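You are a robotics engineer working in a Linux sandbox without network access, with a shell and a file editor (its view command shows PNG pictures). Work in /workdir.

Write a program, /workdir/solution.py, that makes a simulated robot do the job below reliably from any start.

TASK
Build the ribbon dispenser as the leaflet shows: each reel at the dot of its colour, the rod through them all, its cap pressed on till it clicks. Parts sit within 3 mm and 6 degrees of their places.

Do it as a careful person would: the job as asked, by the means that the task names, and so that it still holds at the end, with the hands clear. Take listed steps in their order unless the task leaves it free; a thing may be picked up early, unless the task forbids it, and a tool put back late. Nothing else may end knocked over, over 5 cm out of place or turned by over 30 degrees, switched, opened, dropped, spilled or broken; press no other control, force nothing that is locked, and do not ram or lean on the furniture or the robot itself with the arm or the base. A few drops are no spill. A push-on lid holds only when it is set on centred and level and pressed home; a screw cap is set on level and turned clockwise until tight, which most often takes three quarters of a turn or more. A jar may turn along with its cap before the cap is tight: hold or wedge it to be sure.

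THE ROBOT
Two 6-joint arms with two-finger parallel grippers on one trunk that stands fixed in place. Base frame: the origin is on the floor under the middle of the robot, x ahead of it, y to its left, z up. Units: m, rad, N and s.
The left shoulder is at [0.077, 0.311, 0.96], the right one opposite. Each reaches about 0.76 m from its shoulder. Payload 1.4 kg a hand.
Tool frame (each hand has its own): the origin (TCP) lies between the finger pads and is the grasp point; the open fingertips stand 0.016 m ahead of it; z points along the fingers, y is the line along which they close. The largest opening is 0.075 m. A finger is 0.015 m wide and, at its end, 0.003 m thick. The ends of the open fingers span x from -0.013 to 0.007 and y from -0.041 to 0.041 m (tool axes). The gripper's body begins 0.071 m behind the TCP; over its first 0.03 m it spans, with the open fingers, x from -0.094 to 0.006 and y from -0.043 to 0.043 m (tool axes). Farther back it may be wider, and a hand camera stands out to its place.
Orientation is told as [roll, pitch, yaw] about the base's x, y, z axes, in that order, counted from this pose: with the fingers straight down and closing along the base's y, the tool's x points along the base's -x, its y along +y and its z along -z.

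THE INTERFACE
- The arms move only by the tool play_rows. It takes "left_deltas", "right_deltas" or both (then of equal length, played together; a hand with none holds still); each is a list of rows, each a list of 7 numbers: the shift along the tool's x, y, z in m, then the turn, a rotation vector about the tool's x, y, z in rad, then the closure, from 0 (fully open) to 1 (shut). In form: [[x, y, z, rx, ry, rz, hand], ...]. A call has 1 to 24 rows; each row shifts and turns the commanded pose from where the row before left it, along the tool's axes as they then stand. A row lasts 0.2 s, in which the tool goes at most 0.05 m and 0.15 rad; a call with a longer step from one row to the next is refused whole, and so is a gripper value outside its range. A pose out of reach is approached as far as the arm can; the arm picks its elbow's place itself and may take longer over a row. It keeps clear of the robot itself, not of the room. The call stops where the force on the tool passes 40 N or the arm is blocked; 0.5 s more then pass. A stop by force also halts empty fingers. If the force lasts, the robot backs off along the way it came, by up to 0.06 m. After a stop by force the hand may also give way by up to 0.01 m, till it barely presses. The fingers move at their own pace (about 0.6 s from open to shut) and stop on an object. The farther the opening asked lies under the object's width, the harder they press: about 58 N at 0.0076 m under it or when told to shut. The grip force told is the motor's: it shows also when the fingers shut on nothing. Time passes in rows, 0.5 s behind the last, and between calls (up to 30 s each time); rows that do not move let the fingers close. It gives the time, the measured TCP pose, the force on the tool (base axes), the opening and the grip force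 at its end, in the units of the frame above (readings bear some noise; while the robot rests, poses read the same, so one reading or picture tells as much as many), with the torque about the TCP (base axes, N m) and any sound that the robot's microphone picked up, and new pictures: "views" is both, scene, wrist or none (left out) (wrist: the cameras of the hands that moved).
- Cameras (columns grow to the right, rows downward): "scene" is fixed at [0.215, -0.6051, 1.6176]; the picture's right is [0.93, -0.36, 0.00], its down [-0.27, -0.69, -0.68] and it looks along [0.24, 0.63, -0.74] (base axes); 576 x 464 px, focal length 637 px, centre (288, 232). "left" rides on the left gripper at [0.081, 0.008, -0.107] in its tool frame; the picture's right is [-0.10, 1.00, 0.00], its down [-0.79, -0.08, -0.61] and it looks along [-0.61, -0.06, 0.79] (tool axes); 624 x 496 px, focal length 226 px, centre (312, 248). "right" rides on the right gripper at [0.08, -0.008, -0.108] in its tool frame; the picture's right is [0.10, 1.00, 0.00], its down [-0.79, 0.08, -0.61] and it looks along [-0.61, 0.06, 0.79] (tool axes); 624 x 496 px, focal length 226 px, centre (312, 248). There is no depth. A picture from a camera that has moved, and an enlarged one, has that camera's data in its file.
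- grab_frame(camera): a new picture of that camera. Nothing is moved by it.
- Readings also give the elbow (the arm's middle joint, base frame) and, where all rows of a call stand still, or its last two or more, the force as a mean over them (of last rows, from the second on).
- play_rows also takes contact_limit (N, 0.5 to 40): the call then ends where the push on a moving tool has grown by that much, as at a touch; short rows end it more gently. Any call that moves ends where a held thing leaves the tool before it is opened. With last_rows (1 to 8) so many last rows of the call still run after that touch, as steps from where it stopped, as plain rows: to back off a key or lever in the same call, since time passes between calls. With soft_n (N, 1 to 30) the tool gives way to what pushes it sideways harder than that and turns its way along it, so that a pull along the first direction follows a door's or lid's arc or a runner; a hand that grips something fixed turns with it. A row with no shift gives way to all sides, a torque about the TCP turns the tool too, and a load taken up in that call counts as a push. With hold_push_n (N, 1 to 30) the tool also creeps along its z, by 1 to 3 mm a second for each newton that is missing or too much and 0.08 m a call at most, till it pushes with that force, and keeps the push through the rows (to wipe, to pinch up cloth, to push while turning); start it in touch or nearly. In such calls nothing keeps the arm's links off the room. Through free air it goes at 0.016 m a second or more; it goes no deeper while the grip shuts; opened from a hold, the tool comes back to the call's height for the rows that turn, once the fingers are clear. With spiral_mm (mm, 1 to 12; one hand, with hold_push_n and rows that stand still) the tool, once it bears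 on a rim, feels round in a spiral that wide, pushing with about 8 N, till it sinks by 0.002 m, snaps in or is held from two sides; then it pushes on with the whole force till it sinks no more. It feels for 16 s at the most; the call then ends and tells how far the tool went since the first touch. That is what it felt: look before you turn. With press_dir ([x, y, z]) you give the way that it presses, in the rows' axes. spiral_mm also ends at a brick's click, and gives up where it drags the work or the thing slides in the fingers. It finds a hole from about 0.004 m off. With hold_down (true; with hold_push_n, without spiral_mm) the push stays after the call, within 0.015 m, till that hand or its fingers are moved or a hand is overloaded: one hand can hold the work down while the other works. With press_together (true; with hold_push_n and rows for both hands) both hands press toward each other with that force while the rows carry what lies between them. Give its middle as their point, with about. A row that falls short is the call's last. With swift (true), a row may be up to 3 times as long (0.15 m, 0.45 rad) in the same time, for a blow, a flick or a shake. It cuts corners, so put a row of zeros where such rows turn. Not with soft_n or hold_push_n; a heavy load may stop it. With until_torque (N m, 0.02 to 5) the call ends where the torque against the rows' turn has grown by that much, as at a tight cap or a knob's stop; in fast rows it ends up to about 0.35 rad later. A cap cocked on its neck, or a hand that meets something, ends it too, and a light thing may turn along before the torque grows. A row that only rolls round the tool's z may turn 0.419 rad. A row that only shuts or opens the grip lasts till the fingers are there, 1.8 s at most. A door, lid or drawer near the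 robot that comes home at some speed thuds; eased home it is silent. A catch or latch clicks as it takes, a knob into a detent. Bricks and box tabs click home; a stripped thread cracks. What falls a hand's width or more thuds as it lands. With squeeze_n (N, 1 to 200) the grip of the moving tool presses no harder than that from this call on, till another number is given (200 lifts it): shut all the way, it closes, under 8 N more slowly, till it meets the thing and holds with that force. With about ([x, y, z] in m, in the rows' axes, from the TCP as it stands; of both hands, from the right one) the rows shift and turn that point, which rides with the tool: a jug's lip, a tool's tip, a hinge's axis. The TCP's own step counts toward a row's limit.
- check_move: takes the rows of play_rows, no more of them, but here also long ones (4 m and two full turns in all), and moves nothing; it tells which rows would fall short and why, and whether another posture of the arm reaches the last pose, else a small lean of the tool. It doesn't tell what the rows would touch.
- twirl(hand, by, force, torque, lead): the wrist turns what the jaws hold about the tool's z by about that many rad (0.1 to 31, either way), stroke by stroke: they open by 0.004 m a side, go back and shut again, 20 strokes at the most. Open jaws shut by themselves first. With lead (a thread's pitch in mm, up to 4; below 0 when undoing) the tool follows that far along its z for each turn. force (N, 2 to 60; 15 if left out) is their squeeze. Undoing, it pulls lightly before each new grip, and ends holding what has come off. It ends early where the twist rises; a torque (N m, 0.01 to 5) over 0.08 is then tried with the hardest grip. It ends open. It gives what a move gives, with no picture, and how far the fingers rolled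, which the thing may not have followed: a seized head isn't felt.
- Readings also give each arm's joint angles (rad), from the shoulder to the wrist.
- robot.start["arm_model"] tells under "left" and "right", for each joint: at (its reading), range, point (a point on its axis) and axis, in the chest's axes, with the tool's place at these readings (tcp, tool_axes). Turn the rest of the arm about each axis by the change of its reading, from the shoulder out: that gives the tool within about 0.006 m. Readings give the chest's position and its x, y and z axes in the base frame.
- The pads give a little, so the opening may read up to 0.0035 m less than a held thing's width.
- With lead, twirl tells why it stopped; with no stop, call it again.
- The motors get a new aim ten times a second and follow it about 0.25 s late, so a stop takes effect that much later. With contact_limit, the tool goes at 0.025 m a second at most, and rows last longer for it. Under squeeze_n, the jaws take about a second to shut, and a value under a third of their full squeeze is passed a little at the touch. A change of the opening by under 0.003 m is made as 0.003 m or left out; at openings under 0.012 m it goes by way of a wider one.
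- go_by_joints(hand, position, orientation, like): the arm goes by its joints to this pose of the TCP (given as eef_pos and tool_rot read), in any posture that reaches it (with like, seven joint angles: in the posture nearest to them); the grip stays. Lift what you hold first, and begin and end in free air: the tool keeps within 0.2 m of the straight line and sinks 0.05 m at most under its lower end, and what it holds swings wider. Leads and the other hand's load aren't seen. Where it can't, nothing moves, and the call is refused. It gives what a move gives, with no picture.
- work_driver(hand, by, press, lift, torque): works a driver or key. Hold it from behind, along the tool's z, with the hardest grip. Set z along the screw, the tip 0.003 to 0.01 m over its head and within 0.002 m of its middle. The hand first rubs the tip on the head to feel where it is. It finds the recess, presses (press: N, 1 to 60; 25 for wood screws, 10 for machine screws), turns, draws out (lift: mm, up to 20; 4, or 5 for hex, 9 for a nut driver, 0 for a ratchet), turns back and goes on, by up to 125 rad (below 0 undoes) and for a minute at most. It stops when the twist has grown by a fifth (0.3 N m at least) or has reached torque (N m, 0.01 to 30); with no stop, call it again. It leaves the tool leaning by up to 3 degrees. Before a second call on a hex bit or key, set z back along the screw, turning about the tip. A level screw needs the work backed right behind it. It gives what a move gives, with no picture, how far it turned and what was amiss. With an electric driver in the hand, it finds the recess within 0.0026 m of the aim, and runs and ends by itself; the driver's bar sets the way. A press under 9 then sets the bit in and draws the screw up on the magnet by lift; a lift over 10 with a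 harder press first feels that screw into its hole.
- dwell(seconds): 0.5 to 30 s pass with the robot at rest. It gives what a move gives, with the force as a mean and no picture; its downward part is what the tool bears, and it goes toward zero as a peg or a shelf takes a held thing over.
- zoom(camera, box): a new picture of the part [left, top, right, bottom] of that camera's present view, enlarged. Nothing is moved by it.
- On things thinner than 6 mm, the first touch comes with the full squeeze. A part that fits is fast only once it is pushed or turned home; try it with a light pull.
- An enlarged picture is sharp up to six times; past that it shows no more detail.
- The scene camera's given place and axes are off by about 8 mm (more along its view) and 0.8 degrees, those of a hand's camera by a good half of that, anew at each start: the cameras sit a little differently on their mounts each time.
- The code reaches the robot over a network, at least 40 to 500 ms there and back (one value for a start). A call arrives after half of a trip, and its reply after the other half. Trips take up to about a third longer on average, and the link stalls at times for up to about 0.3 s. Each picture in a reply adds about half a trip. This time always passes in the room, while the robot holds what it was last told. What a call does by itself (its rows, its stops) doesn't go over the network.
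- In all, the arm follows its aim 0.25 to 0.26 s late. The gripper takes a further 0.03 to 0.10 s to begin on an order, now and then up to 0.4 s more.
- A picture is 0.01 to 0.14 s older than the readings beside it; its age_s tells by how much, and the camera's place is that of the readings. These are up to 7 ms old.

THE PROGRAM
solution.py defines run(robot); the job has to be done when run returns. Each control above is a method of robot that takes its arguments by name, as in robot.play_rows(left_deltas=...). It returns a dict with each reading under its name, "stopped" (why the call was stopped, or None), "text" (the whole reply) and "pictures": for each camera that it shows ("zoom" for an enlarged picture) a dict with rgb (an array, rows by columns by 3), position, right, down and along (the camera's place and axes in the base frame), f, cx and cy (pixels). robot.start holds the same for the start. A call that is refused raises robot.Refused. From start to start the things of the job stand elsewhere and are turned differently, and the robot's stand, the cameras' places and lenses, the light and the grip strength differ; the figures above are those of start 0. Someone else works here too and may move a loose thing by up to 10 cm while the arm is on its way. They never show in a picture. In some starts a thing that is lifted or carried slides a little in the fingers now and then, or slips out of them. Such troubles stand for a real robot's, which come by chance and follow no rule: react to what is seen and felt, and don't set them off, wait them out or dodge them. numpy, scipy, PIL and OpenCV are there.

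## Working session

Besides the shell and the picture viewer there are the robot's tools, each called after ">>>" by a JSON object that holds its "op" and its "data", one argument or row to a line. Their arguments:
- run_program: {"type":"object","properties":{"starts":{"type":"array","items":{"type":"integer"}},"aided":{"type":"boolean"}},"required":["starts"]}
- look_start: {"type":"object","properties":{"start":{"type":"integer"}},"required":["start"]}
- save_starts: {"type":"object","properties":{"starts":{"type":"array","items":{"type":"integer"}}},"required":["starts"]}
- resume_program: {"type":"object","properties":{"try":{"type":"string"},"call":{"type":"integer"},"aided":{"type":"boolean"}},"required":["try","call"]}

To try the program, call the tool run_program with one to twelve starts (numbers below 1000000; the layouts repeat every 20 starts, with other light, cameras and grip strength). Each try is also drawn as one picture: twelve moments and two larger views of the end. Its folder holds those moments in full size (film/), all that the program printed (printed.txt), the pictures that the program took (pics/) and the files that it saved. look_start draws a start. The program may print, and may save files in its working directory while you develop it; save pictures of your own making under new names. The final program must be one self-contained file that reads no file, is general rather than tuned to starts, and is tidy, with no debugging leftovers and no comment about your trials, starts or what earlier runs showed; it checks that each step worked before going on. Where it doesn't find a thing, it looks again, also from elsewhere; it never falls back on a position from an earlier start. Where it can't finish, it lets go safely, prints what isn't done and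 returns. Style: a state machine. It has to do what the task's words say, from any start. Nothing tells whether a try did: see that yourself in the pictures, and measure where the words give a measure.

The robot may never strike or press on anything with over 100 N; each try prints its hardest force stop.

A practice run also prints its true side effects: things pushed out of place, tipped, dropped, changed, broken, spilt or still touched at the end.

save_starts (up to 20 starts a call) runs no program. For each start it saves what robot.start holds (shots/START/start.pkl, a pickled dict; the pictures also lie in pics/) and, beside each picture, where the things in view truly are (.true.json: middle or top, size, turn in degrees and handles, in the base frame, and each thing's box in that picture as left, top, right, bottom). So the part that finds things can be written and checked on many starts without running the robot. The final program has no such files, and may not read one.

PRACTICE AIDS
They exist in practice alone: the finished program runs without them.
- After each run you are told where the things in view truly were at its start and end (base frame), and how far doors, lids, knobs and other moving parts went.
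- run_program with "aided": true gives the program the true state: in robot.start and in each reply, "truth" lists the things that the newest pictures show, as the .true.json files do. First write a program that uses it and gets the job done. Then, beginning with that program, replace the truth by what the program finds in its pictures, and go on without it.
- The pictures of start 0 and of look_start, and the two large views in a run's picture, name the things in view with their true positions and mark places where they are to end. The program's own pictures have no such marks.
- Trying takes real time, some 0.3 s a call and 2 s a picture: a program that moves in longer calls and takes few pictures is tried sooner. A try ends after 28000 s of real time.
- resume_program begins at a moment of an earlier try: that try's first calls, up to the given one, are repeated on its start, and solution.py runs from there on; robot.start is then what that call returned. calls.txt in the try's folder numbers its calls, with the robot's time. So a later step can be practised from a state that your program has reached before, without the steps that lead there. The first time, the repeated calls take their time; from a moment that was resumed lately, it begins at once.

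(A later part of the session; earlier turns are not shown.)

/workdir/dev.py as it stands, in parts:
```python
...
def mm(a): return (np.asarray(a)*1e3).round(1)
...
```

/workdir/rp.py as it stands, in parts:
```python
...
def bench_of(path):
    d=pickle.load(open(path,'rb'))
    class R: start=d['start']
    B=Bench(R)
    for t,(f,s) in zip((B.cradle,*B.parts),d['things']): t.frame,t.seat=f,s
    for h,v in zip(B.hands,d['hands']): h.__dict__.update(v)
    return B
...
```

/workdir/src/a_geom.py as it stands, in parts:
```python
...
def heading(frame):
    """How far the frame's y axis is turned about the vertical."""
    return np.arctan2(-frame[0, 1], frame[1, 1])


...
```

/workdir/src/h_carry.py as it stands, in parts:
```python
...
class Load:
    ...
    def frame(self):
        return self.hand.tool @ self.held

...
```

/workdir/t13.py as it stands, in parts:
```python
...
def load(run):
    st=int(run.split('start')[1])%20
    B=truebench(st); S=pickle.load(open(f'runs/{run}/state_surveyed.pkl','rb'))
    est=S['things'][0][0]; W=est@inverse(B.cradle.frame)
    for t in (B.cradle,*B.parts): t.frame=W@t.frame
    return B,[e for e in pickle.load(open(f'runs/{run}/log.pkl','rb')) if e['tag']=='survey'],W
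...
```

```bash
cd /workdir; cat src/i_plates.py src/j_rod.py src/k_cap.py src/y_job.py
```

```text
# ---------------------------------------------------------------- plates and reels

SLOT_DEPTH = WALL_TOP - FLOOR_TOP
TILT = 0.14
# Where the plate's lower corner is aimed from try to try: across the cradle, and along it toward the hand.
SLOT_AIMS = ((1, 0), (1, 1), (3, 2), (0, 0), (1, -1.5), (3, 1), (0, 2.5), (4, 0), (2, 3), (2, -3))
REEL_ROLLS = (0.0, 0.1, -0.1, 0.2, -0.2, 0.3, -0.3)
BAY_AIMS = (0, 0, 1.5, -1.5, 3, -3)


def push_into_slot(load, seat, across, along):
    """Feels for the slot with one corner, leans that on the wall, sets the plate upright and pushes it home."""
    hand, slot = load.hand, load.bench.cradle.frame @ seat
    corner = load.thing.shape.bounds[0] * (1, 0, 1)

    def poised(across, along, depth, tilt):
        return load.tool_for(slot @ pose(corner + (across, along, SLOT_DEPTH - depth)) @ rolled(tilt) @ pose(-corner))

    def sink(*where):
        hand.move(poised(*where), 0.004, free=False)
        load.check()
        note("   sink", mm(where[:3]), mm(place(inverse(slot) @ load.frame, corner) - corner), mm(rotation_vector((inverse(slot) @ load.frame)[:3, :3])).round(), hand.force)

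    def depth(point):
        return SLOT_DEPTH + corner[2] - place(inverse(slot) @ load.frame, point)[2]

    hand.move(poised(across, along, -0.004, TILT), 0.008)
    hand.settle(poised(across, along, -0.004, TILT), (0.0015, 0.0008, 0.003), place(load.held, corner))
    note("   hover", mm(place(inverse(slot) @ load.frame, corner) - corner))
    for aside in (0.0, 0.003, -0.003):
        sink(across, along + aside * hand.outward, 0.008, TILT)
        if depth(corner) > 0.004:
            along = place(inverse(slot) @ load.frame, corner)[1]
            sink(-0.004, along, 0.009, TILT)
            sink(-0.004, along, 0.014, 0.0)
            if depth(corner * Z) > 0.004:
                sink(0, along, SLOT_DEPTH + 0.009, 0.0)
            break
    if depth(corner * Z) > SLOT_DEPTH - 0.003:
        return True
    sink(0, 0, -0.012, TILT)
    return False


def slot_plate(bench, plate, seat):
    """Takes a board or divider to its slot, where the other hand's camera measures how it is held."""
    low, high = plate.shape.bounds
    width = high[1] - low[1]
    hand, grip, _ = plan_face_grip(bench, plate, seat, high[2] - 0.018, width + 0.02)
    load = Load(bench, hand, plate, width)
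    load.take(grip, width + 0.02)
    above = bench.cradle.frame @ seat @ pose((SLOT_DEPTH + 0.022) * Z) @ rolled(TILT)
    if hand.outward * (hand.tool[1, 3] - above[1, 3]) < 0:
        load.carry(shifted(above, 0.04 * Z))
    bench.watch(bench.other(hand), place(bench.cradle.frame @ seat, 0.015 * Z))
    load.carry(above)
    for aim in np.array(SLOT_AIMS) * (1, hand.outward) / 1000:
        own = load.sight_cradle()
        load.measure([load.side_view(), own], IN_HAND)
        if push_into_slot(load, seat, *aim):
            hand.relax()
            load.release(0.01, seat)
            return bench.examine(hand, plate)
    raise Setback(f"the {plate.name} does not go into its slot")


def lay_reel(bench, reel, seat):
    """Lowers a reel between its plates as far as the fingers can follow, and lets it settle."""
    depth = 0.009
    hand, grip, roll = plan_face_grip(bench, reel, seat, REEL_RADIUS - depth, REEL_WIDTH + 0.02, REEL_ROLLS)
    load = Load(bench, hand, reel, REEL_WIDTH)
    plate_top = FLOOR_TOP + (BOARD_HEIGHT if abs(seat[1, 3]) > 2 * PITCH else DIVIDER_HEIGHT) - seat[2, 3]
    lowest = plate_top - REEL_RADIUS + depth + 0.003

    def poised(along, height):
        return bench.cradle.frame @ seat @ pose((0, along, height)) @ roll

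    def height():
        return (inverse(bench.cradle.frame @ seat) @ load.frame)[2, 3]

    load.take(grip, REEL_WIDTH + 0.02, 25)
    bench.other(hand).give_way(poised(0, 0))
    load.carry(poised(0, plate_top + REEL_RADIUS + 0.014))
    for along in np.array(BAY_AIMS) / 1000:
        load.sight_cradle()
        hover = min(plate_top + REEL_RADIUS + 0.002, height())
        hand.move(load.tool_for(poised(along, hover)), 0.008)
        hand.settle(load.tool_for(poised(along, hover)), (0.003, 0.0008, 0.004), load.held[:3, 3])
        note("   hover", mm(difference(load.frame, poised(0, 0))))
        for level in np.linspace(hover, lowest, int((hover - lowest) / 0.011) + 2)[1:]:
            hand.move(load.tool_for(poised(along * (level > plate_top), level)), 0.006, free=False)
            load.check()
            note("   low", mm(difference(load.frame, poised(0, 0))), mm(level), hand.force)
            if height() > level + 0.007:
                break
        if height() < lowest + 0.007:
            load.release(0.006, seat)
            return bench.examine(hand, reel)
        hand.move(load.tool_for(poised(0, height() + 0.007)), 0.006, free=False)
    raise Setback(f"the {reel.name} does not go into its bay")


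# ---------------------------------------------------------------- the rod

AXIS_HEIGHT = FLOOR_TOP + HOLE_HEIGHT
BOARD_FACE = BOARD_SLOT + BOARD_THICKNESS / 2
END_GAP = 0.002  # between each board and the head or the cap
ROD_SEAT = pose((0, BOARD_FACE + END_GAP + HEAD_LENGTH - ROD_HALF_LENGTH, AXIS_HEIGHT))
ROD_TIP = np.array([0, -ROD_HALF_LENGTH, 0])
STROKE = 2 * ROD_HALF_LENGTH - HEAD_LENGTH - END_GAP
ROD_IN_HAND = (0.005, 0.003, 0.005, 0.04, 0.001, 0.03)
END_LEAN = 0.55
DIP = 0.01  # so that the rod rides on the dividers and does not lift them
# How the rod's tip is aimed from try to try: across the cradle and upward.
ROD_AIMS = ((0, 0), (0, 0), (0, 2), (2, 0), (-2, 0), (0, -2), (0, 4), (3, 3), (-3, 3))


def end_grip(hand, inner_end, depth):
    """The tool's pose to hold the head or the cap, leaning away from the dispenser.

    The fingers keep behind the part's inner end and reach this depth below its axis."""
    axes = tool_axes(hand.outward * np.pi / 2, -END_LEAN)
    front, lowest = axes @ (0.0057, 0, 0.016), axes @ (-0.0048, 0, 0.016)
    return pose((0, inner_end + hand.outward * 0.002 - front[1], -depth - lowest[2]), axes)


def least_roll(hand, grip, frames):
    """The least turn about the part's axis with which the arm reaches all the frames."""
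    for roll in map(rolled, np.arange(0, 0.9, 0.05)):
        if all(hand.leeway(frame @ roll @ grip) > 0.06 for frame in frames):
            return roll
    raise Setback(f"the {hand.side} hand cannot reach that far")


def thread_rod(bench):
    """Takes the rod by its head and feeds it in from the red end."""
    hand, observer, rod, cradle = bench.left, bench.right, bench.rod, bench.cradle
    load = Load(bench, hand, rod, 2 * HEAD_RADIUS)
    grip = end_grip(hand, ROD_HALF_LENGTH - HEAD_LENGTH, 0.007)
    first = least_roll(hand, grip, [rod.frame, shifted(rod.frame, 0.04 * Z)])
    roll = least_roll(hand, grip, [cradle.frame @ ROD_SEAT @ pose(out * Y) for out in (0, STROKE + 0.03)])

    def drawn(out, across=0.0, up=0.0):
        """The rod drawn out this far, dipping toward its tip, and the tip aimed aside."""
        inside = max(0.0, STROKE - out)
        aim, pivot = np.array([across, 0, up]), ROD_TIP + inside * Y
        if inside < 0.03:
            swing = pose(pivot + aim, rotation(DIP * X))
        else:
            swing = pose(pivot, rotation(DIP * X + np.cross(aim, Y) / max(inside, 0.06)))
        return cradle.frame @ ROD_SEAT @ pose(out * Y) @ swing @ pose(-pivot) @ roll

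    def left_over():
        return place(inverse(cradle.frame @ ROD_SEAT), load.frame[:3, 3])[1]

    def say(tag): note(tag, mm(place(inverse(cradle.frame @ ROD_SEAT) @ load.frame, ROD_TIP) - ROD_TIP), mm(difference(load.frame, drawn(0))[3:]), hand.force, hand.opening)

    def line_up():
        """Holds the tip before the board and measures it from two sides."""
        hand.settle(load.tool_for(drawn(STROKE + 0.025)), 0.002, place(load.held, ROD_TIP))
        views = []
        for distance, yaw, pitch, slant in ((0.31, 0.5, 0.6, 0.5), (0.33, 1.1, 0.1, 0.3)):
            observer.travel(observer.vantage(place(load.frame, ROD_TIP), distance, yaw, pitch, slant=slant))
            views.append(load.side_view())
        if not load.measure(views[::-1], ROD_IN_HAND):
            raise Setback("the rod is not clearly seen in the hand")

    def feed(*aim):
        """Pushes the rod in, step by step, and tells whether it got home. The observer follows the cradle."""
        middle = place(cradle.frame, [(0, 0.05, 0.04)])
        correction = cradle.frame @ inverse(bench.close_view(observer, middle)[1])
        out = left_over()
        while out > 0.002 and left_over() < out + 0.007:
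            out = max(left_over() - 0.017, -0.001)
            target = load.tool_for(drawn(out, *aim))
            hand.move(target, 0.007)
            hand.settle(target, (0.0015, 0.02, 0.0012), tries=3)
            load.check()
            cradle.frame = correction @ bench.close_view(observer, middle, reach=0.022)[1]; say(f"in {mm(out)}")
        return left_over() < 0.004

    observer.park()
    load.take(first @ grip, 2 * HEAD_RADIUS + 0.02)
    load.held = load.held @ first
    load.carry(drawn(STROKE + 0.025))
    for aim in np.array(ROD_AIMS) / 1000:
        if left_over() > STROKE:
            line_up()
            hand.move(load.tool_for(drawn(STROKE + 0.006, *aim)), 0.008)
            hand.settle(load.tool_for(drawn(STROKE + 0.006, *aim)), (0.001, 0.003, 0.001),
                        place(load.held, ROD_TIP)); say("poised")
        if feed(*aim):
            load.release(0.016, ROD_SEAT)
            return bench.examine(hand, rod, -ROD_TIP)
        out = STROKE + 0.025 if left_over() > STROKE - 0.02 else left_over() + 0.018
        hand.move(load.tool_for(drawn(out)), 0.007, free=False); say("back")
    raise Setback("the rod does not go through")


# ---------------------------------------------------------------- the cap

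CAP_SEAT = pose((0, -BOARD_FACE - END_GAP - CAP_LENGTH / 2, AXIS_HEIGHT))
CAP_IN_HAND = (0.0005, 0.003, 0.002, 0.02, 0.001, 0.01)
# Where the cap is aimed from try to try: across the cradle and upward.
CAP_AIMS = ((0, -1), (0, 1), (0, -3), (2, -1), (-2, -1), (0, 3))
HARDEST_PRESS = 34.0
FINGER_THICKNESS = 0.0048  # where it touches the rim of the head or the cap
CENTRED = 0.0007


class Push:
    """Lets a soft arm push along a line through its load without bending away from it."""

    def __init__(self, load, point, direction):
        self.hand, self.direction = load.hand, direction
        self.point = pose(place(load.held, point))
        self.target = self.hand.tool @ self.point
        self.bias = np.zeros(6)

    @property
    def advance(self):
        return self.direction @ difference(self.hand.tool @ self.point, self.target)[:3]

    def rows(self, force):
        """Rows after which each joint's command leads by just the torque that the force needs."""
        hand = self.hand
        tool, rates = hand.tool_at(hand.joints)
        rates[:3] += np.cross(rates[3:].T, tool[:3, :3] @ self.point[:3, 3]).T
        error = difference(shifted(self.target, self.advance * self.direction), tool @ self.point)
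        note("    ", hand.side, mm(self.advance), mm(error), hand.force, hand.opening)
        self.bias += np.linalg.solve(rates, error * np.repeat((0.1, 0.4), 3))
        lead = np.linalg.solve(rates, error) + self.bias + force * self.direction @ rates[:3] / JOINT_STIFFNESS
        start, end = hand.command, hand.chain.forward(hand.joints + lead)[0]
        return hand.rows([between(start, end, share) for share in (0.25, 0.5, 0.75, 1.0)])


def press_home(bench, rod, cap):
    """Presses the cap and the rod's head toward each other, ever harder, and tells whether it clicked."""
    along = bench.cradle.frame[:3, 1]
    pushes = Push(rod, -ROD_TIP, -along), Push(cap, np.zeros(3), along)

    def press(force):
        note("force", force)
        reply = rod.hand.robot.play_rows(**{push.hand.side + "_deltas": push.rows(force) for push in pushes})
        return any([push.hand.follow(reply) for push in pushes]), str(reply.get("heard"))

    clicked = False
    for force in np.arange(4.0, HARDEST_PRESS + 1, 3.0):
        stopped, heard = press(force)
        clicked = "snap" in heard or "click" in heard
        if stopped:
            return clicked
        if clicked or max(push.advance for push in pushes) > 0.012 + 0.0004 * force:
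            break
    for eased in np.linspace(force, 0, int(force / 7) + 2)[1:]:
        press(eased)
    return clicked


def hold_head(bench):
    """Grips the head of the threaded rod."""
    hand, rod = bench.left, bench.rod
    load = Load(bench, hand, rod, 2 * HEAD_RADIUS)
    rod.frame = bench.cradle.frame @ ROD_SEAT
    grip = end_grip(hand, ROD_HALF_LENGTH - HEAD_LENGTH, 0.006)
    grip = least_roll(hand, grip, [rod.frame, shifted(rod.frame, 0.04 * Z)]) @ grip
    rise = load.approach(grip, 2 * HEAD_RADIUS + 0.016)
    offset = bench.examine(hand, rod, -ROD_TIP)
    rod.frame = bench.cradle.frame @ shifted(ROD_SEAT, offset[:3] * (1, 1, 0) - 0.001 * Z)
    load.grasp(grip, rise)
    return load


def fit_cap(bench):
    """Slides the cap onto the rod's tip and presses it home against the other hand."""
    hand, cap, cradle = bench.right, bench.cap, bench.cradle
    load = Load(bench, hand, cap, 2 * CAP_RADIUS)
    grip = end_grip(hand, CAP_LENGTH / 2, 0.005)
    first = least_roll(hand, grip, [cap.frame, shifted(cap.frame, 0.04 * Z)])
    roll = least_roll(hand, grip, [cradle.frame @ CAP_SEAT @ pose(-out * Y) for out in (0, 0.04)])

    def poised(out, across=0.0, up=-0.001):
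        return load.tool_for(cradle.frame @ CAP_SEAT @ pose((across, -out, up)) @ roll)

    def left_over():
        load.check()
        load.measure([load.sight_cradle()], CAP_IN_HAND)
        note("cap at", mm(place(inverse(cradle.frame @ CAP_SEAT), load.frame[:3, 3])), hand.force)
        return -place(inverse(cradle.frame @ CAP_SEAT), load.frame[:3, 3])[1]

    rod = hold_head(bench)
    load.take(first @ grip, 2 * CAP_RADIUS + 0.016)
    load.held = load.held @ first
    load.carry(cradle.frame @ CAP_SEAT @ pose(-0.028 * Y) @ roll)
    for aim in np.array(CAP_AIMS) / 1000:
        left_over()
        hand.move(poised(0.017, *aim), 0.008)
        hand.settle(poised(0.017, *aim), (0.001, 0.002, 0.001), load.held[:3, 3])
        for out in (0.007, -0.001):
            hand.move(poised(out, *aim), 0.005, free=False)
        if left_over() < 0.0075 and press_home(bench, rod, load):
            break
        hand.move(poised(0.02), 0.006, free=False)
    else:
        raise Setback("the cap does not click")
    rod.release(0.016, ROD_SEAT)
    load.release(0.016, CAP_SEAT)
    bench.examine(hand, cap)


def nudge_end(bench, hand, thing, end):
    """Pushes this end of the rod in with the fingertips until it stands out no farther than it should."""
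    def beside(spare):
        point = place(thing.seat, end) + (0, hand.outward * (FINGER_THICKNESS + spare), -0.003)
        frames = (bench.cradle.frame @ fingertips_at(point, 0.0, pitch) for pitch in PITCHES)
        return next((frame for frame in frames if has_room(hand, frame, 0.06, 0.0, [])), None)

    bench.face(hand, place(bench.cradle.frame @ thing.seat, end))
    excess = hand.outward * bench.examine(hand, thing, end)[1]
    if excess < CENTRED or beside(0) is None:
        return
    hand.set_opening(0.0)
    hand.travel(shifted(beside(0.015), 0.05 * Z))
    bench.glance(hand, thing, end)
    hand.move(beside(0.015), 0.01)
    spare = excess + 0.004
    while excess > CENTRED and spare > -0.005:
        hand.move(beside(spare), 0.004, free=False)
        offset = bench.glance(hand, thing, end)
        note("nudge", mm(spare), mm(difference(hand.tool, beside(0))))
        if offset is None:
            break
        excess = hand.outward * offset[1]
        spare -= np.clip(excess, 0.001, 0.002)
    hand.move(beside(0.015), 0.006, free=False)
    hand.move(shifted(hand.tool, 0.05 * Z), 0.02)


# ---------------------------------------------------------------- the job

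def seat_at(y):
    return pose((0, y, AXIS_HEIGHT))


class Job:
    """The state machine. Each state is a method that returns the next state."""

    def __init__(self, robot):
        self.bench = Bench(robot)

    def calibrate(self):
        bench = self.bench
        bench.cradle.frame = None
        for hand in bench.hands:
            hand.forget_calibration()
            hand.park()
        for hand in (bench.right, bench.left):
            bench.other(hand).park()
            bench.calibrate(hand)
        return self.find_parts

    def find_parts(self):
        self.bench.survey()
        return self.turn_cradle

    def turn_cradle(self):
        route = CradleRoute(self.bench)
        error = difference(self.bench.cradle.frame, route.frame(route.goal))
        note("cradle off", mm(error))
        if np.linalg.norm(error[:2]) < 0.015 and abs(error[5]) < 0.08:
            return self.fit_boards
        drag_cradle(self.bench, *route.first_stroke())
        return self.turn_cradle

    def fit_next(self, things, places, order):
        """Slots one more of these plates into the first free place, and tells whether there was one."""
        taken = [thing.seat[1, 3] for thing in things if thing.seat is not None]
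        loose = [thing for thing in things if thing.seat is None]
        if loose:
            slot_plate(self.bench, min(loose, key=lambda thing: thing.frame[:2, 3] @ order),
                       seat_at(next(y for y in places if y not in taken)))
        return bool(loose)

    def fit_boards(self):
        busy = self.fit_next(self.bench.boards, (BOARD_SLOT, -BOARD_SLOT), (0, -1))
        return self.fit_boards if busy else self.fit_dividers

    def fit_dividers(self):
        busy = self.fit_next(self.bench.dividers, PITCH * np.arange(-2, 3), (1, -0.3))
        return self.fit_dividers if busy else self.fit_reels

    def fit_reels(self):
        loose = [reel for reel in self.bench.reels if reel.seat is None]
        if not loose:
            return self.fit_rod
        reel = min(loose, key=lambda reel: reel.frame[:2, 3] @ (1, 0.3))
        lay_reel(self.bench, reel, seat_at(bay(self.bench.reels.index(reel))))
        return self.fit_reels

    def fit_rod(self):
        if self.bench.rod.seat is None:
            thread_rod(self.bench)
        return self.fit_cap

    def fit_cap(self):
        if self.bench.cap.seat is None:
            fit_cap(self.bench)
        return self.centre_rod

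    def centre_rod(self):
        bench = self.bench
        nudge_end(bench, bench.right, bench.cap, -CAP_LENGTH / 2 * Y)
        nudge_end(bench, bench.left, bench.rod, -ROD_TIP)
        return self.finish

    def finish(self):
        for hand in self.bench.hands:
            hand.park()
```

```bash
cd /workdir; cat devlog.py e20.py ed.py; cat dev.py rp.py; cat e24.py; ls runs | tail -20; ls runs/038_start17
```

```text
# ---- dev helpers
import pickle, time, traceback
np.set_printoptions(precision=2, suppress=True, linewidth=200)
LOG = []
SHOWN = [0]
def show(name, v, bodies, others=()):
    im = v.rgb[..., ::-1].copy()
    for j, (sh, T) in enumerate(bodies):
        for p in visible_edges(sh, T, v, [b for i, b in enumerate(bodies) if i != j] + list(others))[1]:
            cv2.circle(im, tuple(int(a) for a in np.round(p)), 1, [(0, 255, 0), (255, 0, 255), (255, 255, 0)][j % 3], -1)
    SHOWN[0] += 1
    cv2.imwrite(f"ov{SHOWN[0]:03d}_{name}.jpg", im)
def mm(a): return (np.asarray(a) * 1e3).round(1)
def dump(): pickle.dump(LOG, open('log.pkl', 'wb'))
CALLS = [0]
def note(*a):
    with open('notes.txt', 'a') as f: print(f'[{CALLS[0]}]', *a, file=f)
class Counting:
    def __init__(s, robot): s.robot, s.start, s.Refused = robot, robot.start, robot.Refused
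    def __getattr__(s, name):
        def call(**kw):
            CALLS[0] += 1
            r = getattr(s.robot, name)(**kw)
            odd = [l for l in r['text'].split('\n') if not l.startswith(('t:', 'left_', 'right_', 'left joints', 'right joints', 'chest', 'stops so far'))]
            if odd and name not in ('zoom', 'grab_frame'): note('REPLY', name, ' | '.join(odd)[:300], [k for k in r if not k.startswith(('left', 'right', 'chest')) and k not in ('t', 'text', 'stopped', 'pictures')])
            return r
        return call
def save_state(B, name):
    pickle.dump(dict(call=CALLS[0], things=[(t.frame, t.seat) for t in (B.cradle, *B.parts)],
        hands=[{k: v for k, v in h.__dict__.items() if k not in ('robot', 'chain', 'reply')} for h in B.hands],
        start={k: ({c: {**p, 'rgb': p['rgb']} for c, p in v.items()} if k == 'pictures' else v) for k, v in B.left.robot.start.items()}), open(f'state_{name}.pkl', 'wb'))
    note('STATE', name)
def load_state(robot, path):
    d = pickle.load(open(path, 'rb')); now = robot.start; robot.start = d['start']; B = Bench(robot); CALLS[0] = d['call']
    for t, (f, s) in zip((B.cradle, *B.parts), d['things']): t.frame, t.seat = f, s
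    for h, v in zip(B.hands, d['hands']): h.__dict__.update(v)
    return B
_look = Hand.look
def _logged(self, points=None):
    v = _look(self, points)
    if RECORD[0]: LOG.append(dict(side=self.side, call=CALLS[0], tag=RECORD[0], picture=dict(rgb=v.rgb, f=v.focal, cx=v.centre[0] + .5, cy=v.centre[1] + .5), frame=v.frame, white=v.white, opening=self.opening, mount=self.mount, tool=self.tool, joints=self.joints))
    return v
RECORD = [None]
Hand.look = _logged
_steer = Hand.steer
TRACE = [False]
def _traced(self, goal, *a, **k):
    q0, c0 = self.joints, self.chain.solve(self.command, self.joints)
    r = _steer(self, goal, *a, **k)
    if TRACE[0]: note('      steer want', mm(goal - q0).round(), 'got', mm(self.joints - q0).round(), 'miss mm', mm(self.tool[:3, 3] - self.tool_at(goal)[0][:3, 3]))
    return r
Hand.steer = _traced
_locate = locate
LAST = [None]
def _bare(o): return {k: v for k, v in o.__dict__.items() if k not in ('edges', 'colour_maps', 'image', 'blinds')}
def locate(*a, **k):
    LAST[0] = (a, k); return _locate(*a, **k)
def keep(tag):
    a, k = LAST[0]; others = a[4] if len(a) > 4 else k.get('others', ()); reach = a[5] if len(a) > 5 else k.get('reach', 0)
    pickle.dump(dict(shape=_bare(a[0]), guess=a[1], spread=a[2], views=[(_bare(v), [(_bare(s), f) for s, f in v.blinds]) for v in a[3]],
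                     others=[(_bare(s), f) for s, f in others], reach=reach), open(f'keep{CALLS[0]:04d}_{tag}.pkl', 'wb'))
def run(robot):
    robot=Counting(robot); job=Job(robot); state=job.calibrate; t0=time.time(); last=None
    while state:
        note('=====',state.__name__, round(time.time()-t0))
        if state.__name__!=last and last and not job.bench.loads: save_state(job.bench,state.__name__)
        last=state.__name__
        try: state=state()
        except Setback as e:
            print(last,CALLS[0],e); note('SETBACK',e); save_state(job.bench,'setback')
            cv2.imwrite('setback_scene.jpg',robot.grab_frame(camera='scene')['pictures']['scene']['rgb'][...,::-1])
            for h in job.bench.hands: show('setback',h.look(),[])
            return
    print('done',CALLS[0],round(time.time()-t0))
def sub(path, old, new, count=1):
    s=open(path).read()
    assert old in s, (path, old[:70])
    open(path,'w').write(s.replace(old,new,count))
def cut(path, start, end, new):
    s=open(path).read(); a=s.index(start); b=s.index(end,a) if end else len(s)
    open(path,'w').write(s[:a]+new+s[b:])
import glob,pickle,sys,time
for f in sorted(glob.glob('/workdir/src/[a-y]_*.py')): exec(compile(open(f).read(),f,'exec'))
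from mont import mont
np.set_printoptions(precision=2,suppress=True,linewidth=200)
def overlay(v,bodies,others=(),k=2,crop=None):
    im=cv2.resize(v.rgb[...,::-1],None,fx=k,fy=k,interpolation=cv2.INTER_CUBIC)
    for j,(sh,T) in enumerate(bodies):
        for p in visible_edges(sh,T,v,[b for i,b in enumerate(bodies) if i!=j]+list(others))[1]: cv2.circle(im,tuple(np.round((p+0.5)*k-0.5).astype(int)),1,[(0,255,0),(255,0,255),(255,255,0)][j%3],-1)
    return im if crop is None else im[crop[1]*k:crop[3]*k,crop[0]*k:crop[2]*k]
def rpy2R(r): return Rotation.from_euler('xyz',r).as_matrix()@np.diag([-1.,1,-1])

def note(*a): print(*a)
def mm(a): return (np.asarray(a)*1e3).round(1)
def show(*a,**k): pass
def logview(e): return View(e['picture'],e['frame'],e['white'],[(gripper_shape(e['opening']),inverse(e['mount']))])
def keep(*a): pass
def unkeep(path):
    d=pickle.load(open(path,'rb'))
    def sh(x): s=Shape.__new__(Shape); s.__dict__.update(x); return s
    vs=[View(dict(rgb=v['rgb'],f=v['focal'],cx=v['centre'][0]+.5,cy=v['centre'][1]+.5),v['frame'],v['white'],[(sh(s),f) for s,f in b]) for v,b in d['views']]
    return sh(d['shape']),d['guess'],d['spread'],vs,[(sh(s),f) for s,f in d['others']],d['reach']
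from dev import *
import json, os
def bench_of(path):
    d=pickle.load(open(path,'rb'))
    class R: start=d['start']
    B=Bench(R)
    for t,(f,s) in zip((B.cradle,*B.parts),d['things']): t.frame,t.seat=f,s
    for h,v in zip(B.hands,d['hands']): h.__dict__.update(v)
    return B
def view_of(B,png,side=None,opening=None):
    p=json.load(open(png[:-4]+'.json')); p['rgb']=cv2.imread(png)[...,::-1].copy()
    side=side or png[:-4].split('_')[-1]; h=getattr(B,side)
    reading=picture_frame(p)@inverse(h.told_mount)
    e=h.errors; h.errors=np.zeros(18); h.joints=h.joints_for(reading); h.errors=e
    return View(p,h.tool@h.mount,None if p['f']<300 else h.white,[(gripper_shape(opening or h.opening),inverse(h.mount))])
def run(robot):
    robot=Counting(robot); B=load_state(robot,'/workdir/runs/033_start17/state_fit_cap.pkl')
    hand,cap=B.right,B.cap; B.left.park(); RECORD[0]='cap'
    p=cap.frame[:3,3]
    for k,(yaw,pitch,d,sl) in enumerate(((-1.57,-0.3,0.2,1.1),(-1.57,0.3,0.2,0.4),(1.57,0.3,0.2,0.4),(1.57,0.0,0.2,0.9),(-1.57,0.0,0.2,0.9),(-1.57,0.6,0.2,0.4))):
        ahead = hand.mount[:3, 3] + d * unit(np.array([-sl, 0.0, 1.0])); axes=tool_axes(yaw,pitch)
        T=pose(p-axes@ahead,axes); print(hand.leeway(T),T[:3,3],place(T,gripper_points(0.075))[:,2].min(),gap(place(T,gripper_points(0.075)),B.bodies()))
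        if hand.leeway(T)>0 and place(T,gripper_points(0.075))[:,2].min()>TABLE+0.015 and gap(place(T,gripper_points(0.075)),B.bodies())>0.015:
            hand.travel(T); v=hand.look(p+np.array(lattice(*[(-.015,.015,2)]*3))); cv2.imwrite(f'end{k}.png',v.rgb[120:376,180:444,::-1])
    dump()
031_start8
031_start9
032_start8
033_start16
033_start17
033_start19
033_start20
033_start22
033_start23
033_start25
033_start27
033_start28
033_start30
033_start31
033_start33
034_start20
035_start20
036_start20
037_start17
038_start17
calls.txt
end0.png
end1.png
end2.png
end3.png
end4.png
end5.png
film
film.png
log.pkl
pics
printed.txt
solution.py
```

```bash
cd /workdir; python3 mont.py v/ends.png 3 1.5 runs/038_start17/end[0-5].png; cat mont.py; ls v | tail -5
```

```text
import sys, cv2, numpy as np
def mont(files, out, cols=2, scale=1.0):
    ims=[cv2.imread(f) if isinstance(f,str) else f for f in files]
    if scale!=1: ims=[cv2.resize(i,None,fx=scale,fy=scale,interpolation=cv2.INTER_AREA if scale<1 else cv2.INTER_CUBIC) for i in ims]
    h=max(i.shape[0] for i in ims); w=max(i.shape[1] for i in ims)
    rows=(len(ims)+cols-1)//cols
    M=np.zeros((rows*h,cols*w,3),np.uint8)
    for k,i in enumerate(ims):
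        M[k//cols*h:k//cols*h+i.shape[0],k%cols*w:k%cols*w+i.shape[1]]=i
    cv2.imwrite(out,M)
if __name__=='__main__':
    mont(sys.argv[4:],sys.argv[1],int(sys.argv[2]),float(sys.argv[3]))
s13.png
s14.png
s15.png
s16.png
scene.pkl
```

View /workdir/v/ends.png

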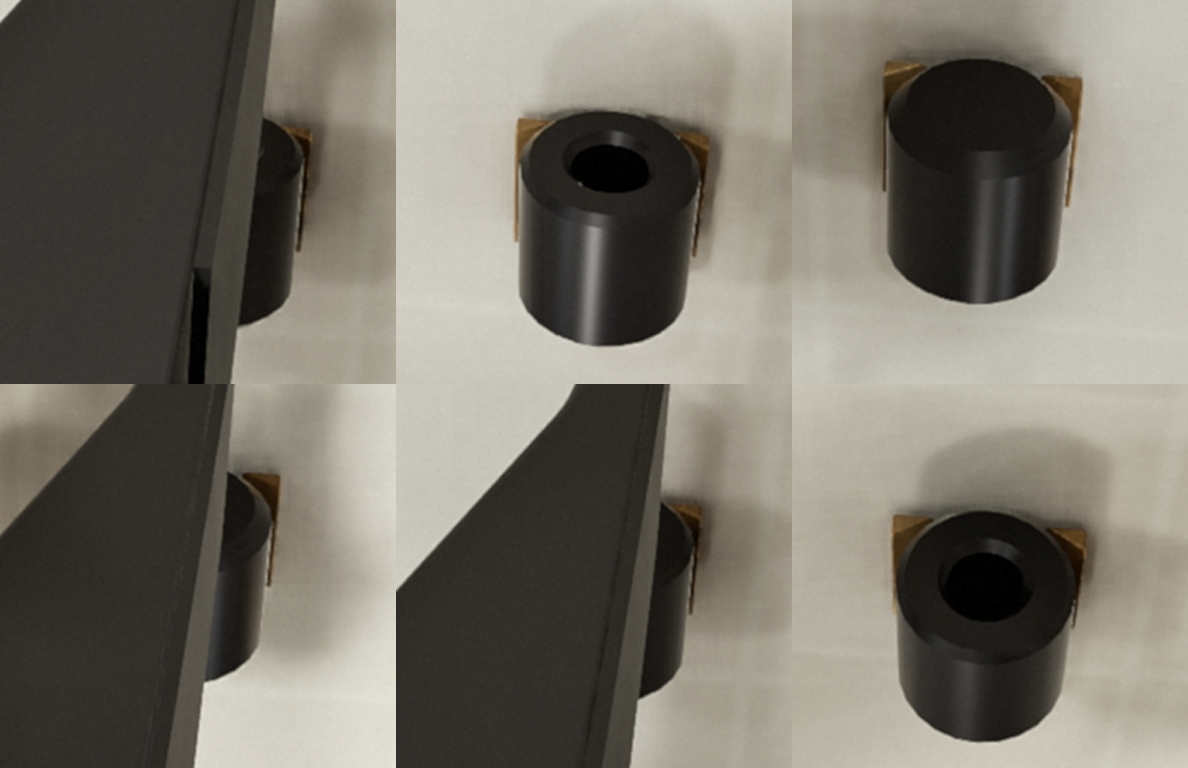

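```bash
cd /workdir; cp -r src src_ctx6
grep -n -A14 "fit_rod" runs/033_start28/notes.txt | head -60; ls runs/033_start28/*.pkl
```

```text
253:[456] ===== fit_rod 769
254:[456] STATE fit_rod
255-[460] inspect rod 0.87 145 [ 0.5  0.1 -0.5 -0.8  0.  -0.4]
256-[464] taken [ 1.3 -0.8 -0.8  1.7  3.   5.1] [ 1.2 -0.6  0.2 -2.2 -5.8 -1.3] 0.019
257-[476] close view right 0.97 318 [ -1.    1.2   0.9   3.5 -12.7  -3.7]
258-[479] close view right 0.8 276 [-0.7 -0.5 -0.7  2.  -0.7 -2. ]
259-[479] measure 0.7 327 [ 1.4  0.5 -4.4 24.1  0.4 -8.5]
260-[486] poised [  1.5 240.7  -4.4] [14.6 -8.  -1.1] [ 0.   4.8 -1.3] 0.019
261-[487] close view right 0.85 283 [-0.4 -3.9 -0.3  1.9 -0.2 -5.7]
262-[489] close view right 0.32 292 [-0.7  1.7  0.6  3.8 -4.2 -7.2]
263-[491] close view right 0.29 291 [-0.8  1.7  0.7  2.5 -4.3 -8.2]
264-[492] SETBACK the cradle is not where it was
265-[492] STATE setback
runs/033_start28/keep0489_close.pkl
runs/033_start28/keep0491_close.pkl
runs/033_start28/state_find_parts.pkl
runs/033_start28/state_fit_boards.pkl
runs/033_start28/state_fit_dividers.pkl
runs/033_start28/state_fit_reels.pkl
runs/033_start28/state_fit_rod.pkl
runs/033_start28/state_setback.pkl
runs/033_start28/state_turn_cradle.pkl
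```

```bash
cd /workdir; for s in 19 22 23 25 31 17; do echo == $s; grep -A70 "===== fit_cap" runs/033_start$s/notes.txt | grep -E "taken|inspect cap|cap at|measure|bad grip|snap|offset" | head -24; done
```

```text
== 19
[569]    offset rod 0.81 70 [  0.3   2.3  -1.7 -61.    3.8  -9.7]
[575] taken [ 0.5 -0.9 -0.5  0.1 -1.5  0.4] [ 0.4 -0.3 -0.1  2.1 -0.9  2.5] 0.019
[581] inspect cap 0.92 184 [ 1.2 -0.7  1.8  6.7 -0.3 -4.2]
[598] taken [-1.5 -0.   1.5 -1.1 -2.2 -1.9] [ 0.1  0.  -0.  -2.  -0.2  0. ] 0.0176
[605] measure 0.8 90 [-0.1 -1.3  0.  -7.4 -0.  -2.2]
[605] cap at [ -2.7 -31.6  -0.2] [ 1.5 -1.1 -0.2]
[609] measure 0.81 108 [ 0.1  0.3  1.1 -0.4  0.1  6.4]
[609] cap at [ -0.1 -10.1  -3.7] [-2.5 -3.6  2.1]
[611] measure 0.85 92 [ 0.  -0.2 -0.4 -7.5 -0.1 -2.7]
[611] cap at [ -1.7 -19.8  -2.9] [ 0.7  1.  -0.7]
[615] measure 0.86 91 [-0.1  0.  -0.2  1.8  0.  -0.7]
[615] cap at [ 0.4 -4.4  1. ] [-0.6 -1.5 -0.3]
[621] REPLY play_rows heard: snap ['heard']
[629]    offset cap 0.83 157 [  1.   -1.    1.  -12.5  -7.5   6.5]
[634]    offset cap 0.73 163 [-0.7 -0.7  1.6  4.4 -4.7  1.3]
[638]    offset cap 0.8 158 [ 0.4 -0.8  0.2 31.5 12.5 12.6]
[641]    offset cap 0.74 117 [ -0.1  -0.9   0.5  17.3 -11.4   7.8]
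[643]    offset cap 0.75 117 [-0.2 -0.9  0.7 20.  -6.2  7.6]
[645]    offset cap 0.72 109 [-0.2 -0.9  0.6 12.4 -7.5  1.1]
[647]    offset cap 0.66 103 [-0.3 -0.9  0.8 16.  -4.8  5.5]
[649]    offset cap 0.68 103 [-0.1 -1.   0.5  2.8 -3.9 -6. ]
== 22
[501]    offset rod 0.75 71 [  0.8  -0.7   0.7 -37.2  -1.7   4. ]
[506] taken [ 0.  -0.7  0.2  0.6 -2.9  2.1] [-0.1 -0.2 -0.  -0.1  0.7  0.5] 0.019
[510] inspect cap 0.87 184 [ 1.  -3.5  1.   3.9 -1.  -6.5]
[513] taken [-0.8  0.8 -0.3 -2.7 -1.9  1.6] [ 0.1 -0.2  0.1  0.  -0.  -0. ] 0.0177
[518] measure 0.84 86 [  0.1  -0.2  -0.8 -10.8   0.2   0.4]
[518] cap at [  1.1 -26.4   1.2] [-0.2 -0.1  1.3]
[522] measure 0.88 88 [ 0.   0.  -0.2 -2.9  0.1  0.7]
[522] cap at [ 0.5 -7.2 -1.8] [-0.1 -4.4  2.8]
[527] REPLY play_rows heard: snap ['heard']
[535]    offset cap 0.81 157 [ -0.3  -2.    0.7   3.1 -10.2   6.5]
[540]    offset cap 0.61 157 [-1.2 -1.8  0.9 51.8 15.  12.6]
[544]    offset cap 0.75 157 [-0.7 -1.9  0.2 25.9 -9.5  3.1]
[547]    offset cap 0.69 129 [-1.  -2.   0.1 22.7 -2.9 -5.8]
[549]    offset cap 0.69 114 [ -1.2  -2.    0.3  18.6  -2.5 -10.4]
[551]    offset cap 0.64 107 [ -1.1  -1.9   0.1  16.1  -2.4 -11.5]
[553]    offset cap 0.69 111 [ -1.4  -1.5   0.1  16.7  -4.4 -14.5]
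[555]    offset cap 0.59 110 [ -0.8  -0.3  -1.5  33.7   2.9 -23.8]
[559]    offset rod 0.73 75 [ 0.5  0.3  0.1  1.8 -2.  -5.2]
== 23
[578]    offset rod 0.84 73 [ -0.6   1.   -2.  -46.7  -0.6  -0.7]
[582] taken [-1.  -0.8  1.  -0.3 -4.3  1.9] [ 0.1  0.  -1.3  4.  -0.7 -1.6] 0.019
[587] inspect cap 0.89 177 [  2.9  -3.4   2.8   4.2  -0.6 -12. ]
[590] bad grip 0.0217
[596] bad grip 0.0217
[602] taken [-0.9 -0.8  1.6  3.1  2.4  1.8] [ 0.3  0.1  0.6  0.  -1.6  0.9] 0.0175
[608] measure 0.84 91 [ 0.   0.4 -1.7 -3.2 -0.  -0.5]
[608] cap at [  2. -30.   7.] [-0.2  0.5  2.6]
[614] measure 0.88 91 [-0.1  0.1 -0.9 -1.8 -0.   4.5]
[614] cap at [  2.4 -10.4  -1.8] [-0.4 -5.5  2.6]
[616] measure 0.9 90 [ 0.  -0.1 -0.8  0.1  0.  -1.7]
[616] cap at [ -1.1 -17.6  -5. ] [ 3.1  0.  -1.6]
[623] measure 0.8 91 [-0.   0.1 -0.3 -0.6 -0.  -1.3]
[623] cap at [ 2.  -2.4  0.6] [ 2.1 -0.5 -1.8]
[628] REPLY play_rows heard: snap ['heard']
[636]    offset cap 0.82 169 [ 1.1 -0.7  2.3 16.2 -4.7 -2.2]
[641]    offset cap 0.67 150 [ 0.5 -0.5  0.6 19.7 -2.3 -7. ]
[644]    offset rod 0.7 89 [  0.8  -0.1  -0.3 -10.2  -0.5  -9.6]
== 25
[583]    offset rod 0.73 71 [ -1.2  -1.9  -0.6 -29.2   6.4   6.3]
[587] taken [ 0.2  2.   0.1 -3.2 -2.5 -1.4] [-0.3 -0.1 -0.5 -1.  -0.1  0. ] 0.019
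[593] inspect cap 0.92 184 [  0.5  -1.4   2.5   7.8  -0.8 -32.1]
[601] bad grip 0.0217
[604] taken [ 0.3 -0.8 -0.7  2.9 -0.2  0.2] [ 0.5  0.1  0.6 -1.  -2.5  0.4] 0.0179
[610] measure 0.81 88 [  0.2  -1.2  -0.6 -10.9  -0.1   0.4]
[610] cap at [ -4.  -29.8   1.2] [ 3.  -0.1  0.3]
[618] measure 0.89 89 [-0.  -0.  -0.3 -2.8  0.   0.8]
[618] cap at [ -0.5 -13.1  -2.9] [-1.3 -6.4  0.3]
[620] measure 0.89 89 [ 0.  -0.1 -0.3  0.4  0.  -0.2]
[620] cap at [ -0.9 -16.6  -1.2] [-0.6  1.1 -0.6]
[625] measure 0.87 89 [ 0.   0.   0.  -0.7 -0.   0.4]
[625] cap at [ 1.2 -3.6  1.8] [-0.5 -1.9  0.1]
[630] REPLY play_rows heard: snap ['heard']
[638]    offset cap 0.81 157 [  1.1  -3.2   1.3 -11.3  -4.8   3.1]
[643]    offset cap 0.67 159 [ -0.6  -2.9   0.9 -12.6  -2.   -6.8]
[647]    offset cap 0.79 158 [ 0.7 -2.8 -0.4 28.9 -9.8 10.9]
[650]    offset cap 0.74 112 [ -0.2  -3.3   0.7  10.5  -9.2 -14.8]
[652]    offset cap 0.73 103 [-0.5 -3.2  1.  18.6 -7.9 -6.5]
[654]    offset cap 0.7 84 [-0.7 -3.2  1.2 17.8 -5.4  0.3]
[656]    offset cap 0.75 81 [-0.8 -2.9  1.3 17.7 -8.4  2.6]
[658]    offset cap 0.53 81 [-0.7 -2.5  1.3 18.  -4.2 -9.6]
[662]    offset rod 0.58 71 [-0.1 -1.1 -0.3 35.5 -2.   4.8]
== 31
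[573]    offset rod 0.84 74 [ -0.9   0.1  -0.5 -36.1  -1.1   2.1]
[582] taken [ 1.5 -1.6 -1.3  5.5  1.7  4.3] [ 0.5 -0.1 -0.1  1.  -3.4  1.1] 0.0189
[586] inspect cap 0.93 184 [  1.1   1.1   2.3   2.8  -0.8 -23.1]
[595] taken [-1.6 -1.7  1.3  5.1 -1.4  4.9] [ 0.1 -0.2 -0.  -0.  -0.  -0. ] 0.0178
[600] measure 0.82 92 [-0.1 -1.5 -0.2  0.5  0.   2.6]
[600] cap at [ -1.5 -29.4   1.5] [1.4 0.  1.5]
[604] measure 0.83 95 [-0.   0.1  0.7 -9.9  0.3  2.1]
[604] cap at [ 1.2 -5.4 -0. ] [-0.7 -4.7  4.9]
[608] REPLY play_rows heard: snap ['heard']
[615]    offset cap 0.95 169 [ 0.7  1.2  1.5  1.4 -0.9  0.4]
[620]    offset cap 0.75 155 [-0.4  1.5  1.7 46.2 -2.8 18.6]
[623]    offset rod 0.73 74 [  1.    1.8   0.  -22.1   4.2 -15.1]
[627]    offset rod 0.66 74 [  0.3   1.    0.2 -40.8  -5.5 -26.8]
[630]    offset rod 0.68 59 [  1.1   1.2   2.1 -43.2  -6.2 -21.4]
[632]    offset rod 0.76 45 [  0.7   2.    0.   -9.8  -0.8 -12.7]
[634]    offset rod 0.76 45 [  0.9   1.8  -0.1 -13.2  -1.3 -14.4]
[636]    offset rod 0.74 39 [ -0.1   2.1  -0.5   6.3  -0.2 -12.2]
[638]    offset rod 0.69 39 [ -0.4   1.8  -0.6   8.5   0.6 -13.3]
[640]    offset rod 0.69 39 [-0.1 -1.2  0.1  5.9 -1.   5.3]
== 17
[533]    offset rod 0.81 72 [  0.7  -1.7  -0.8 -28.8   7.2   5.5]
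[537] taken [ 0.3 -1.8 -0.   4.9  0.1  3. ] [-0.2 -0.1 -0.3  4.   0.8 -2.6] 0.019
[541] inspect cap 0.9 157 [ 0.5 -2.1  0.7  3.  -0.6 -0.1]
[544] bad grip 0.0217
[547] bad grip 0.0217
[553] bad grip 0.0217
```

```bash
cd /workdir; cat t27.py; ls shots | head -30; python3 -c "
import json
d=json.load(open('shots/0/'+[f for f in __import__('os').listdir('shots/0') if 'scene' in f and 'true' in f][0])) if False else None
"; ls shots/0 shots/0/pics 2>/dev/null
```

```text
from rp import *
import glob
for f in sorted(glob.glob('runs/031_start*/state_fit_boards.pkl')):
    B=bench_of(f); out=[]
    def plan(th,y,h,op):
        hand,g,r=plan_face_grip(B,th,seat_at(y),h,op,REEL_ROLLS if "reel" in th.name else (0.,)); th.seat=seat_at(y); out.append(f"{th.name[:3]}:{hand.side[0]}{np.arctan2(g[0,2],-g[2,2]):.2f}{-r[0,2]:+.1f}")
    try:
        for th,y in zip(sorted(B.boards,key=lambda t:-t.frame[1,3]),(BOARD_SLOT,-BOARD_SLOT)): plan(th,y,th.shape.bounds[1][2]-.018,.029)
        for th,y in zip(sorted(B.dividers,key=lambda t:t.frame[:2,3]@(1,-.3)),PITCH*np.arange(-2,3)): plan(th,y,th.shape.bounds[1][2]-.018,.026)
        for th in sorted(B.reels,key=lambda t:t.frame[:2,3]@(1,.3)): plan(th,bay(B.reels.index(th)),REEL_RADIUS-.009,.044)
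        ang=lambda R:round(float(np.linalg.norm(rotation_vector(R[:3,:3]))),2)
        g=end_grip(B.left,ROD_HALF_LENGTH-HEAD_LENGTH,.007); out+=['rod',ang(least_roll(B.left,g,[B.rod.frame,shifted(B.rod.frame,.04*Z)])),ang(least_roll(B.left,g,[B.cradle.frame@ROD_SEAT@pose(o*Y) for o in (0,STROKE+.03)]))]
        g=end_grip(B.right,CAP_LENGTH/2,.0055); out+=['cap',ang(least_roll(B.right,g,[B.cap.frame,shifted(B.cap.frame,.04*Z)])),ang(least_roll(B.right,g,[B.cradle.frame@CAP_SEAT@pose(-o*Y) for o in (0,.04)]))]
    except Setback as e: out.append(str(e))
    print(f.split('/')[1][9:],*out)
0
1
10
11
12
13
14
15
16
17
18
19
2
3
4
5
6
7
8
9
shots/0:
pics
start.pkl

shots/0/pics:
000_left.json
000_left.png
000_left.true.json
000_right.json
000_right.png
000_right.true.json
000_scene.json
000_scene.png
000_scene.true.json
```

```bash
cd /workdir; sed -i 's#runs/031_start\*#runs/03[13]_start*#' t27.py; python3 t27.py | sed 's/end:.*rod/rod/' ; python3 - <<'E'
from rp import *
B=bench_of('runs/033_start19/state_fit_boards.pkl')
for t in (B.cradle,*B.parts): print(t.name, mm(t.frame[:3,3]), round(np.degrees(heading(t.frame))))
E
```

```text
0 rod 0.0 0.15 cap 0.4 0.0
1 rod 0.0 0.0 cap 0.0 0.0
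12 rod 0.0 0.0 cap 0.0 0.0
13 rod 0.0 0.0 cap 0.0 0.0
14 rod 0.0 0.0 cap 0.0 0.0
15 rod 0.0 0.0 cap 0.05 0.0
2 rod 0.0 0.0 cap 0.0 0.0
4 rod 0.0 0.0 cap 0.0 0.0
5 rod 0.0 0.0 cap 0.0 0.0
6 rod 0.0 0.0 cap 0.0 0.0
8 rod 0.0 0.0 cap 0.0 0.0
9 rod 0.0 0.0 cap 0.0 0.0
16 rod 0.0 0.0 the right hand cannot reach that far
17 rod 0.0 0.0 cap 0.0 0.0
19 rod 0.0 0.0 cap 0.0 0.0
20 rod 0.0 0.1 cap 0.35 0.0
22 rod 0.0 0.0 cap 0.0 0.0
23 rod 0.0 0.0 cap 0.0 0.0
25 rod 0.0 0.0 cap 0.0 0.0
28 rod 0.0 0.0 cap 0.0 0.0
30 rod 0.0 0.0 cap 0.0 0.0
31 rod 0.0 0.0 cap 0.0 0.0
cradle [446.5   3.5 741.6] 0
rod [357.6   4.4 756. ] 3
red reel [441.1 256.4 764.5] 2
orange reel [349.1 191.9 764.5] 3
yellow reel [438.3 318.1 764.5] 2
green reel [343.6 315.3 764.5] 2
blue reel [444.3 194.1 764.5] 3
purple reel [346.3 253.6 764.5] 3
end board [535.1 197.7 768.7] 3
end board [ 552.2 -182.4  768.7] -177
divider [ 466.3 -271.9  768.7] 3
divider [ 463.5 -216.3  768.7] 3
divider [ 369.9 -246.7  768.7] -177
divider [ 367.2 -191.6  768.7] 3
divider [ 372.4 -301.9  768.7] 3
cap [ 555.7 -272.3  749. ] 3
```

View /workdir/start0/pics/000_scene.png

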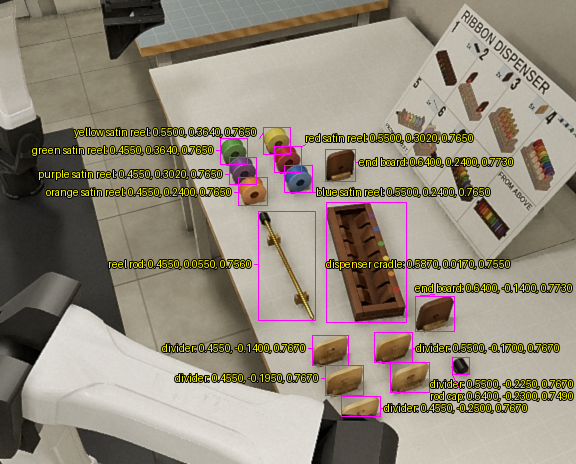

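```bash
cd /workdir; grep -A40 "===== fit_cap" runs/031_start0/notes.txt | grep -E "taken|inspect cap|cap at|measure|bad grip|snap|offset|SETB" | head -24; tail -3 runs/031_start0/notes.txt; grep -h "measure" runs/03[13]_start*/notes.txt | awk '$4>250{print $3}' | sort | tr '\n' ' '; for s in runs/03[13]_start*; do grep -A12 "===== fit_rod" $s/notes.txt | grep measure | head -1; done
```

```text
[754]    offset rod 0.82 73 [ -0.3   2.5  -0.4 -15.5   4.2  -8.5]
[760] taken [ 0.9 -0.3 -1.1 -2.3 -2.3  0.1] [-0.3 -0.3  0.1 -0.3  1.7 -3. ] 0.0189
[766] inspect cap 0.83 148 [  4.1  -4.5   0.7   1.3   0.5 -14.5]
[781] taken [ -4.9  -4.5   4.5  11.9 -22.   -0.7] [-5.4  0.1 -3.3  3.1 24.9  3. ] 0.0181
[788] measure 0.66 107 [ 0.7  5.6  0.5 -1.4 -0.1 -4.3]
[788] cap at [ -5.9 -21.2 -14.4] [-2.4  0.7  1.5]
[797] measure 0.7 107 [-0.2 -0.  -0.3 -7.1  0.1 -7.9]
[797] cap at [ 2.  -9.2 -2.8] [-1.8 -1.7  0.9]
[799] measure 0.79 107 [ 0.2  0.   0.2 -5.1  0.  -3.2]
[799] cap at [ -1.3 -17.3  -5.6] [-3.1 -0.1  0.5]
[804] measure 0.8 107 [-0.3 -0.  -0.2 -6.5  0.  -0.1]
[804] cap at [ 2.4 -5.7 -0.2] [-5.2 -1.   0. ]
[810] REPLY play_rows heard: snap ['heard']
[826]    offset cap 0.85 160 [  1.1   1.    3.4 -24.5 -13.1  -5.4]
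[826] SETBACK the cap does not sit right
[826] STATE setback
0.7 0.89 0.89 0.9 0.91 0.92 0.92 0.94 0.96 0.97 play_rows play_rows [705] measure 0.94 187 [ 1.8  1.5 -0.7  3.8 -0.2 18.2]
[603] measure 0.89 262 [ 0.9  1.3 -2.4  7.7 -0.1  1.3]
[561] measure 0.9 318 [ -0.7  -0.5  -4.4   4.2   0.1 -13.1]
[577] measure 0.92 289 [  0.5  -1.2   0.9  -7.5   0.1 -10.7]
[419] measure 0.98 245 [ 4.3 -0.5 -2.  -0.7 -0.   2.2]
[610] measure 0.96 253 [ 0.9 -0.3 -2.1  3.6 -0.1  0.6]
[552] measure 0.92 224 [  2.6   1.9  -2.9  -9.1   0.  -10. ]
[572] measure 0.89 279 [ 2.1 -0.4 -1.6 -1.5 -0.   1.2]
[485] measure 0.97 314 [  1.3  -0.9  -4.3  -0.9   0.2 -15.5]
[485] measure 0.93 227 [  2.8   0.2  -1.3   1.5   0.2 -15.4]
[521] measure 0.92 273 [ 2.9 -1.6 -2.7 -3.6 -0.1  8.9]
[455] measure 0.81 235 [  1.5   3.   -1.6   0.6   0.2 -10.4]
[528] measure 0.91 312 [ 0.   0.5 -0.6  9.2  0.2 -5.3]
[537] measure 0.95 237 [  0.5   0.3  -2.5  -6.4   0.1 -17.3]
[479] measure 0.7 327 [ 1.4  0.5 -4.4 24.1  0.4 -8.5]
[423] measure 0.94 234 [  2.5   3.3  -2.2  10.2   0.  -14.2]
[528] measure 0.94 280 [ 1.5 -1.2 -1.9  1.6  0.  -4.3]
```

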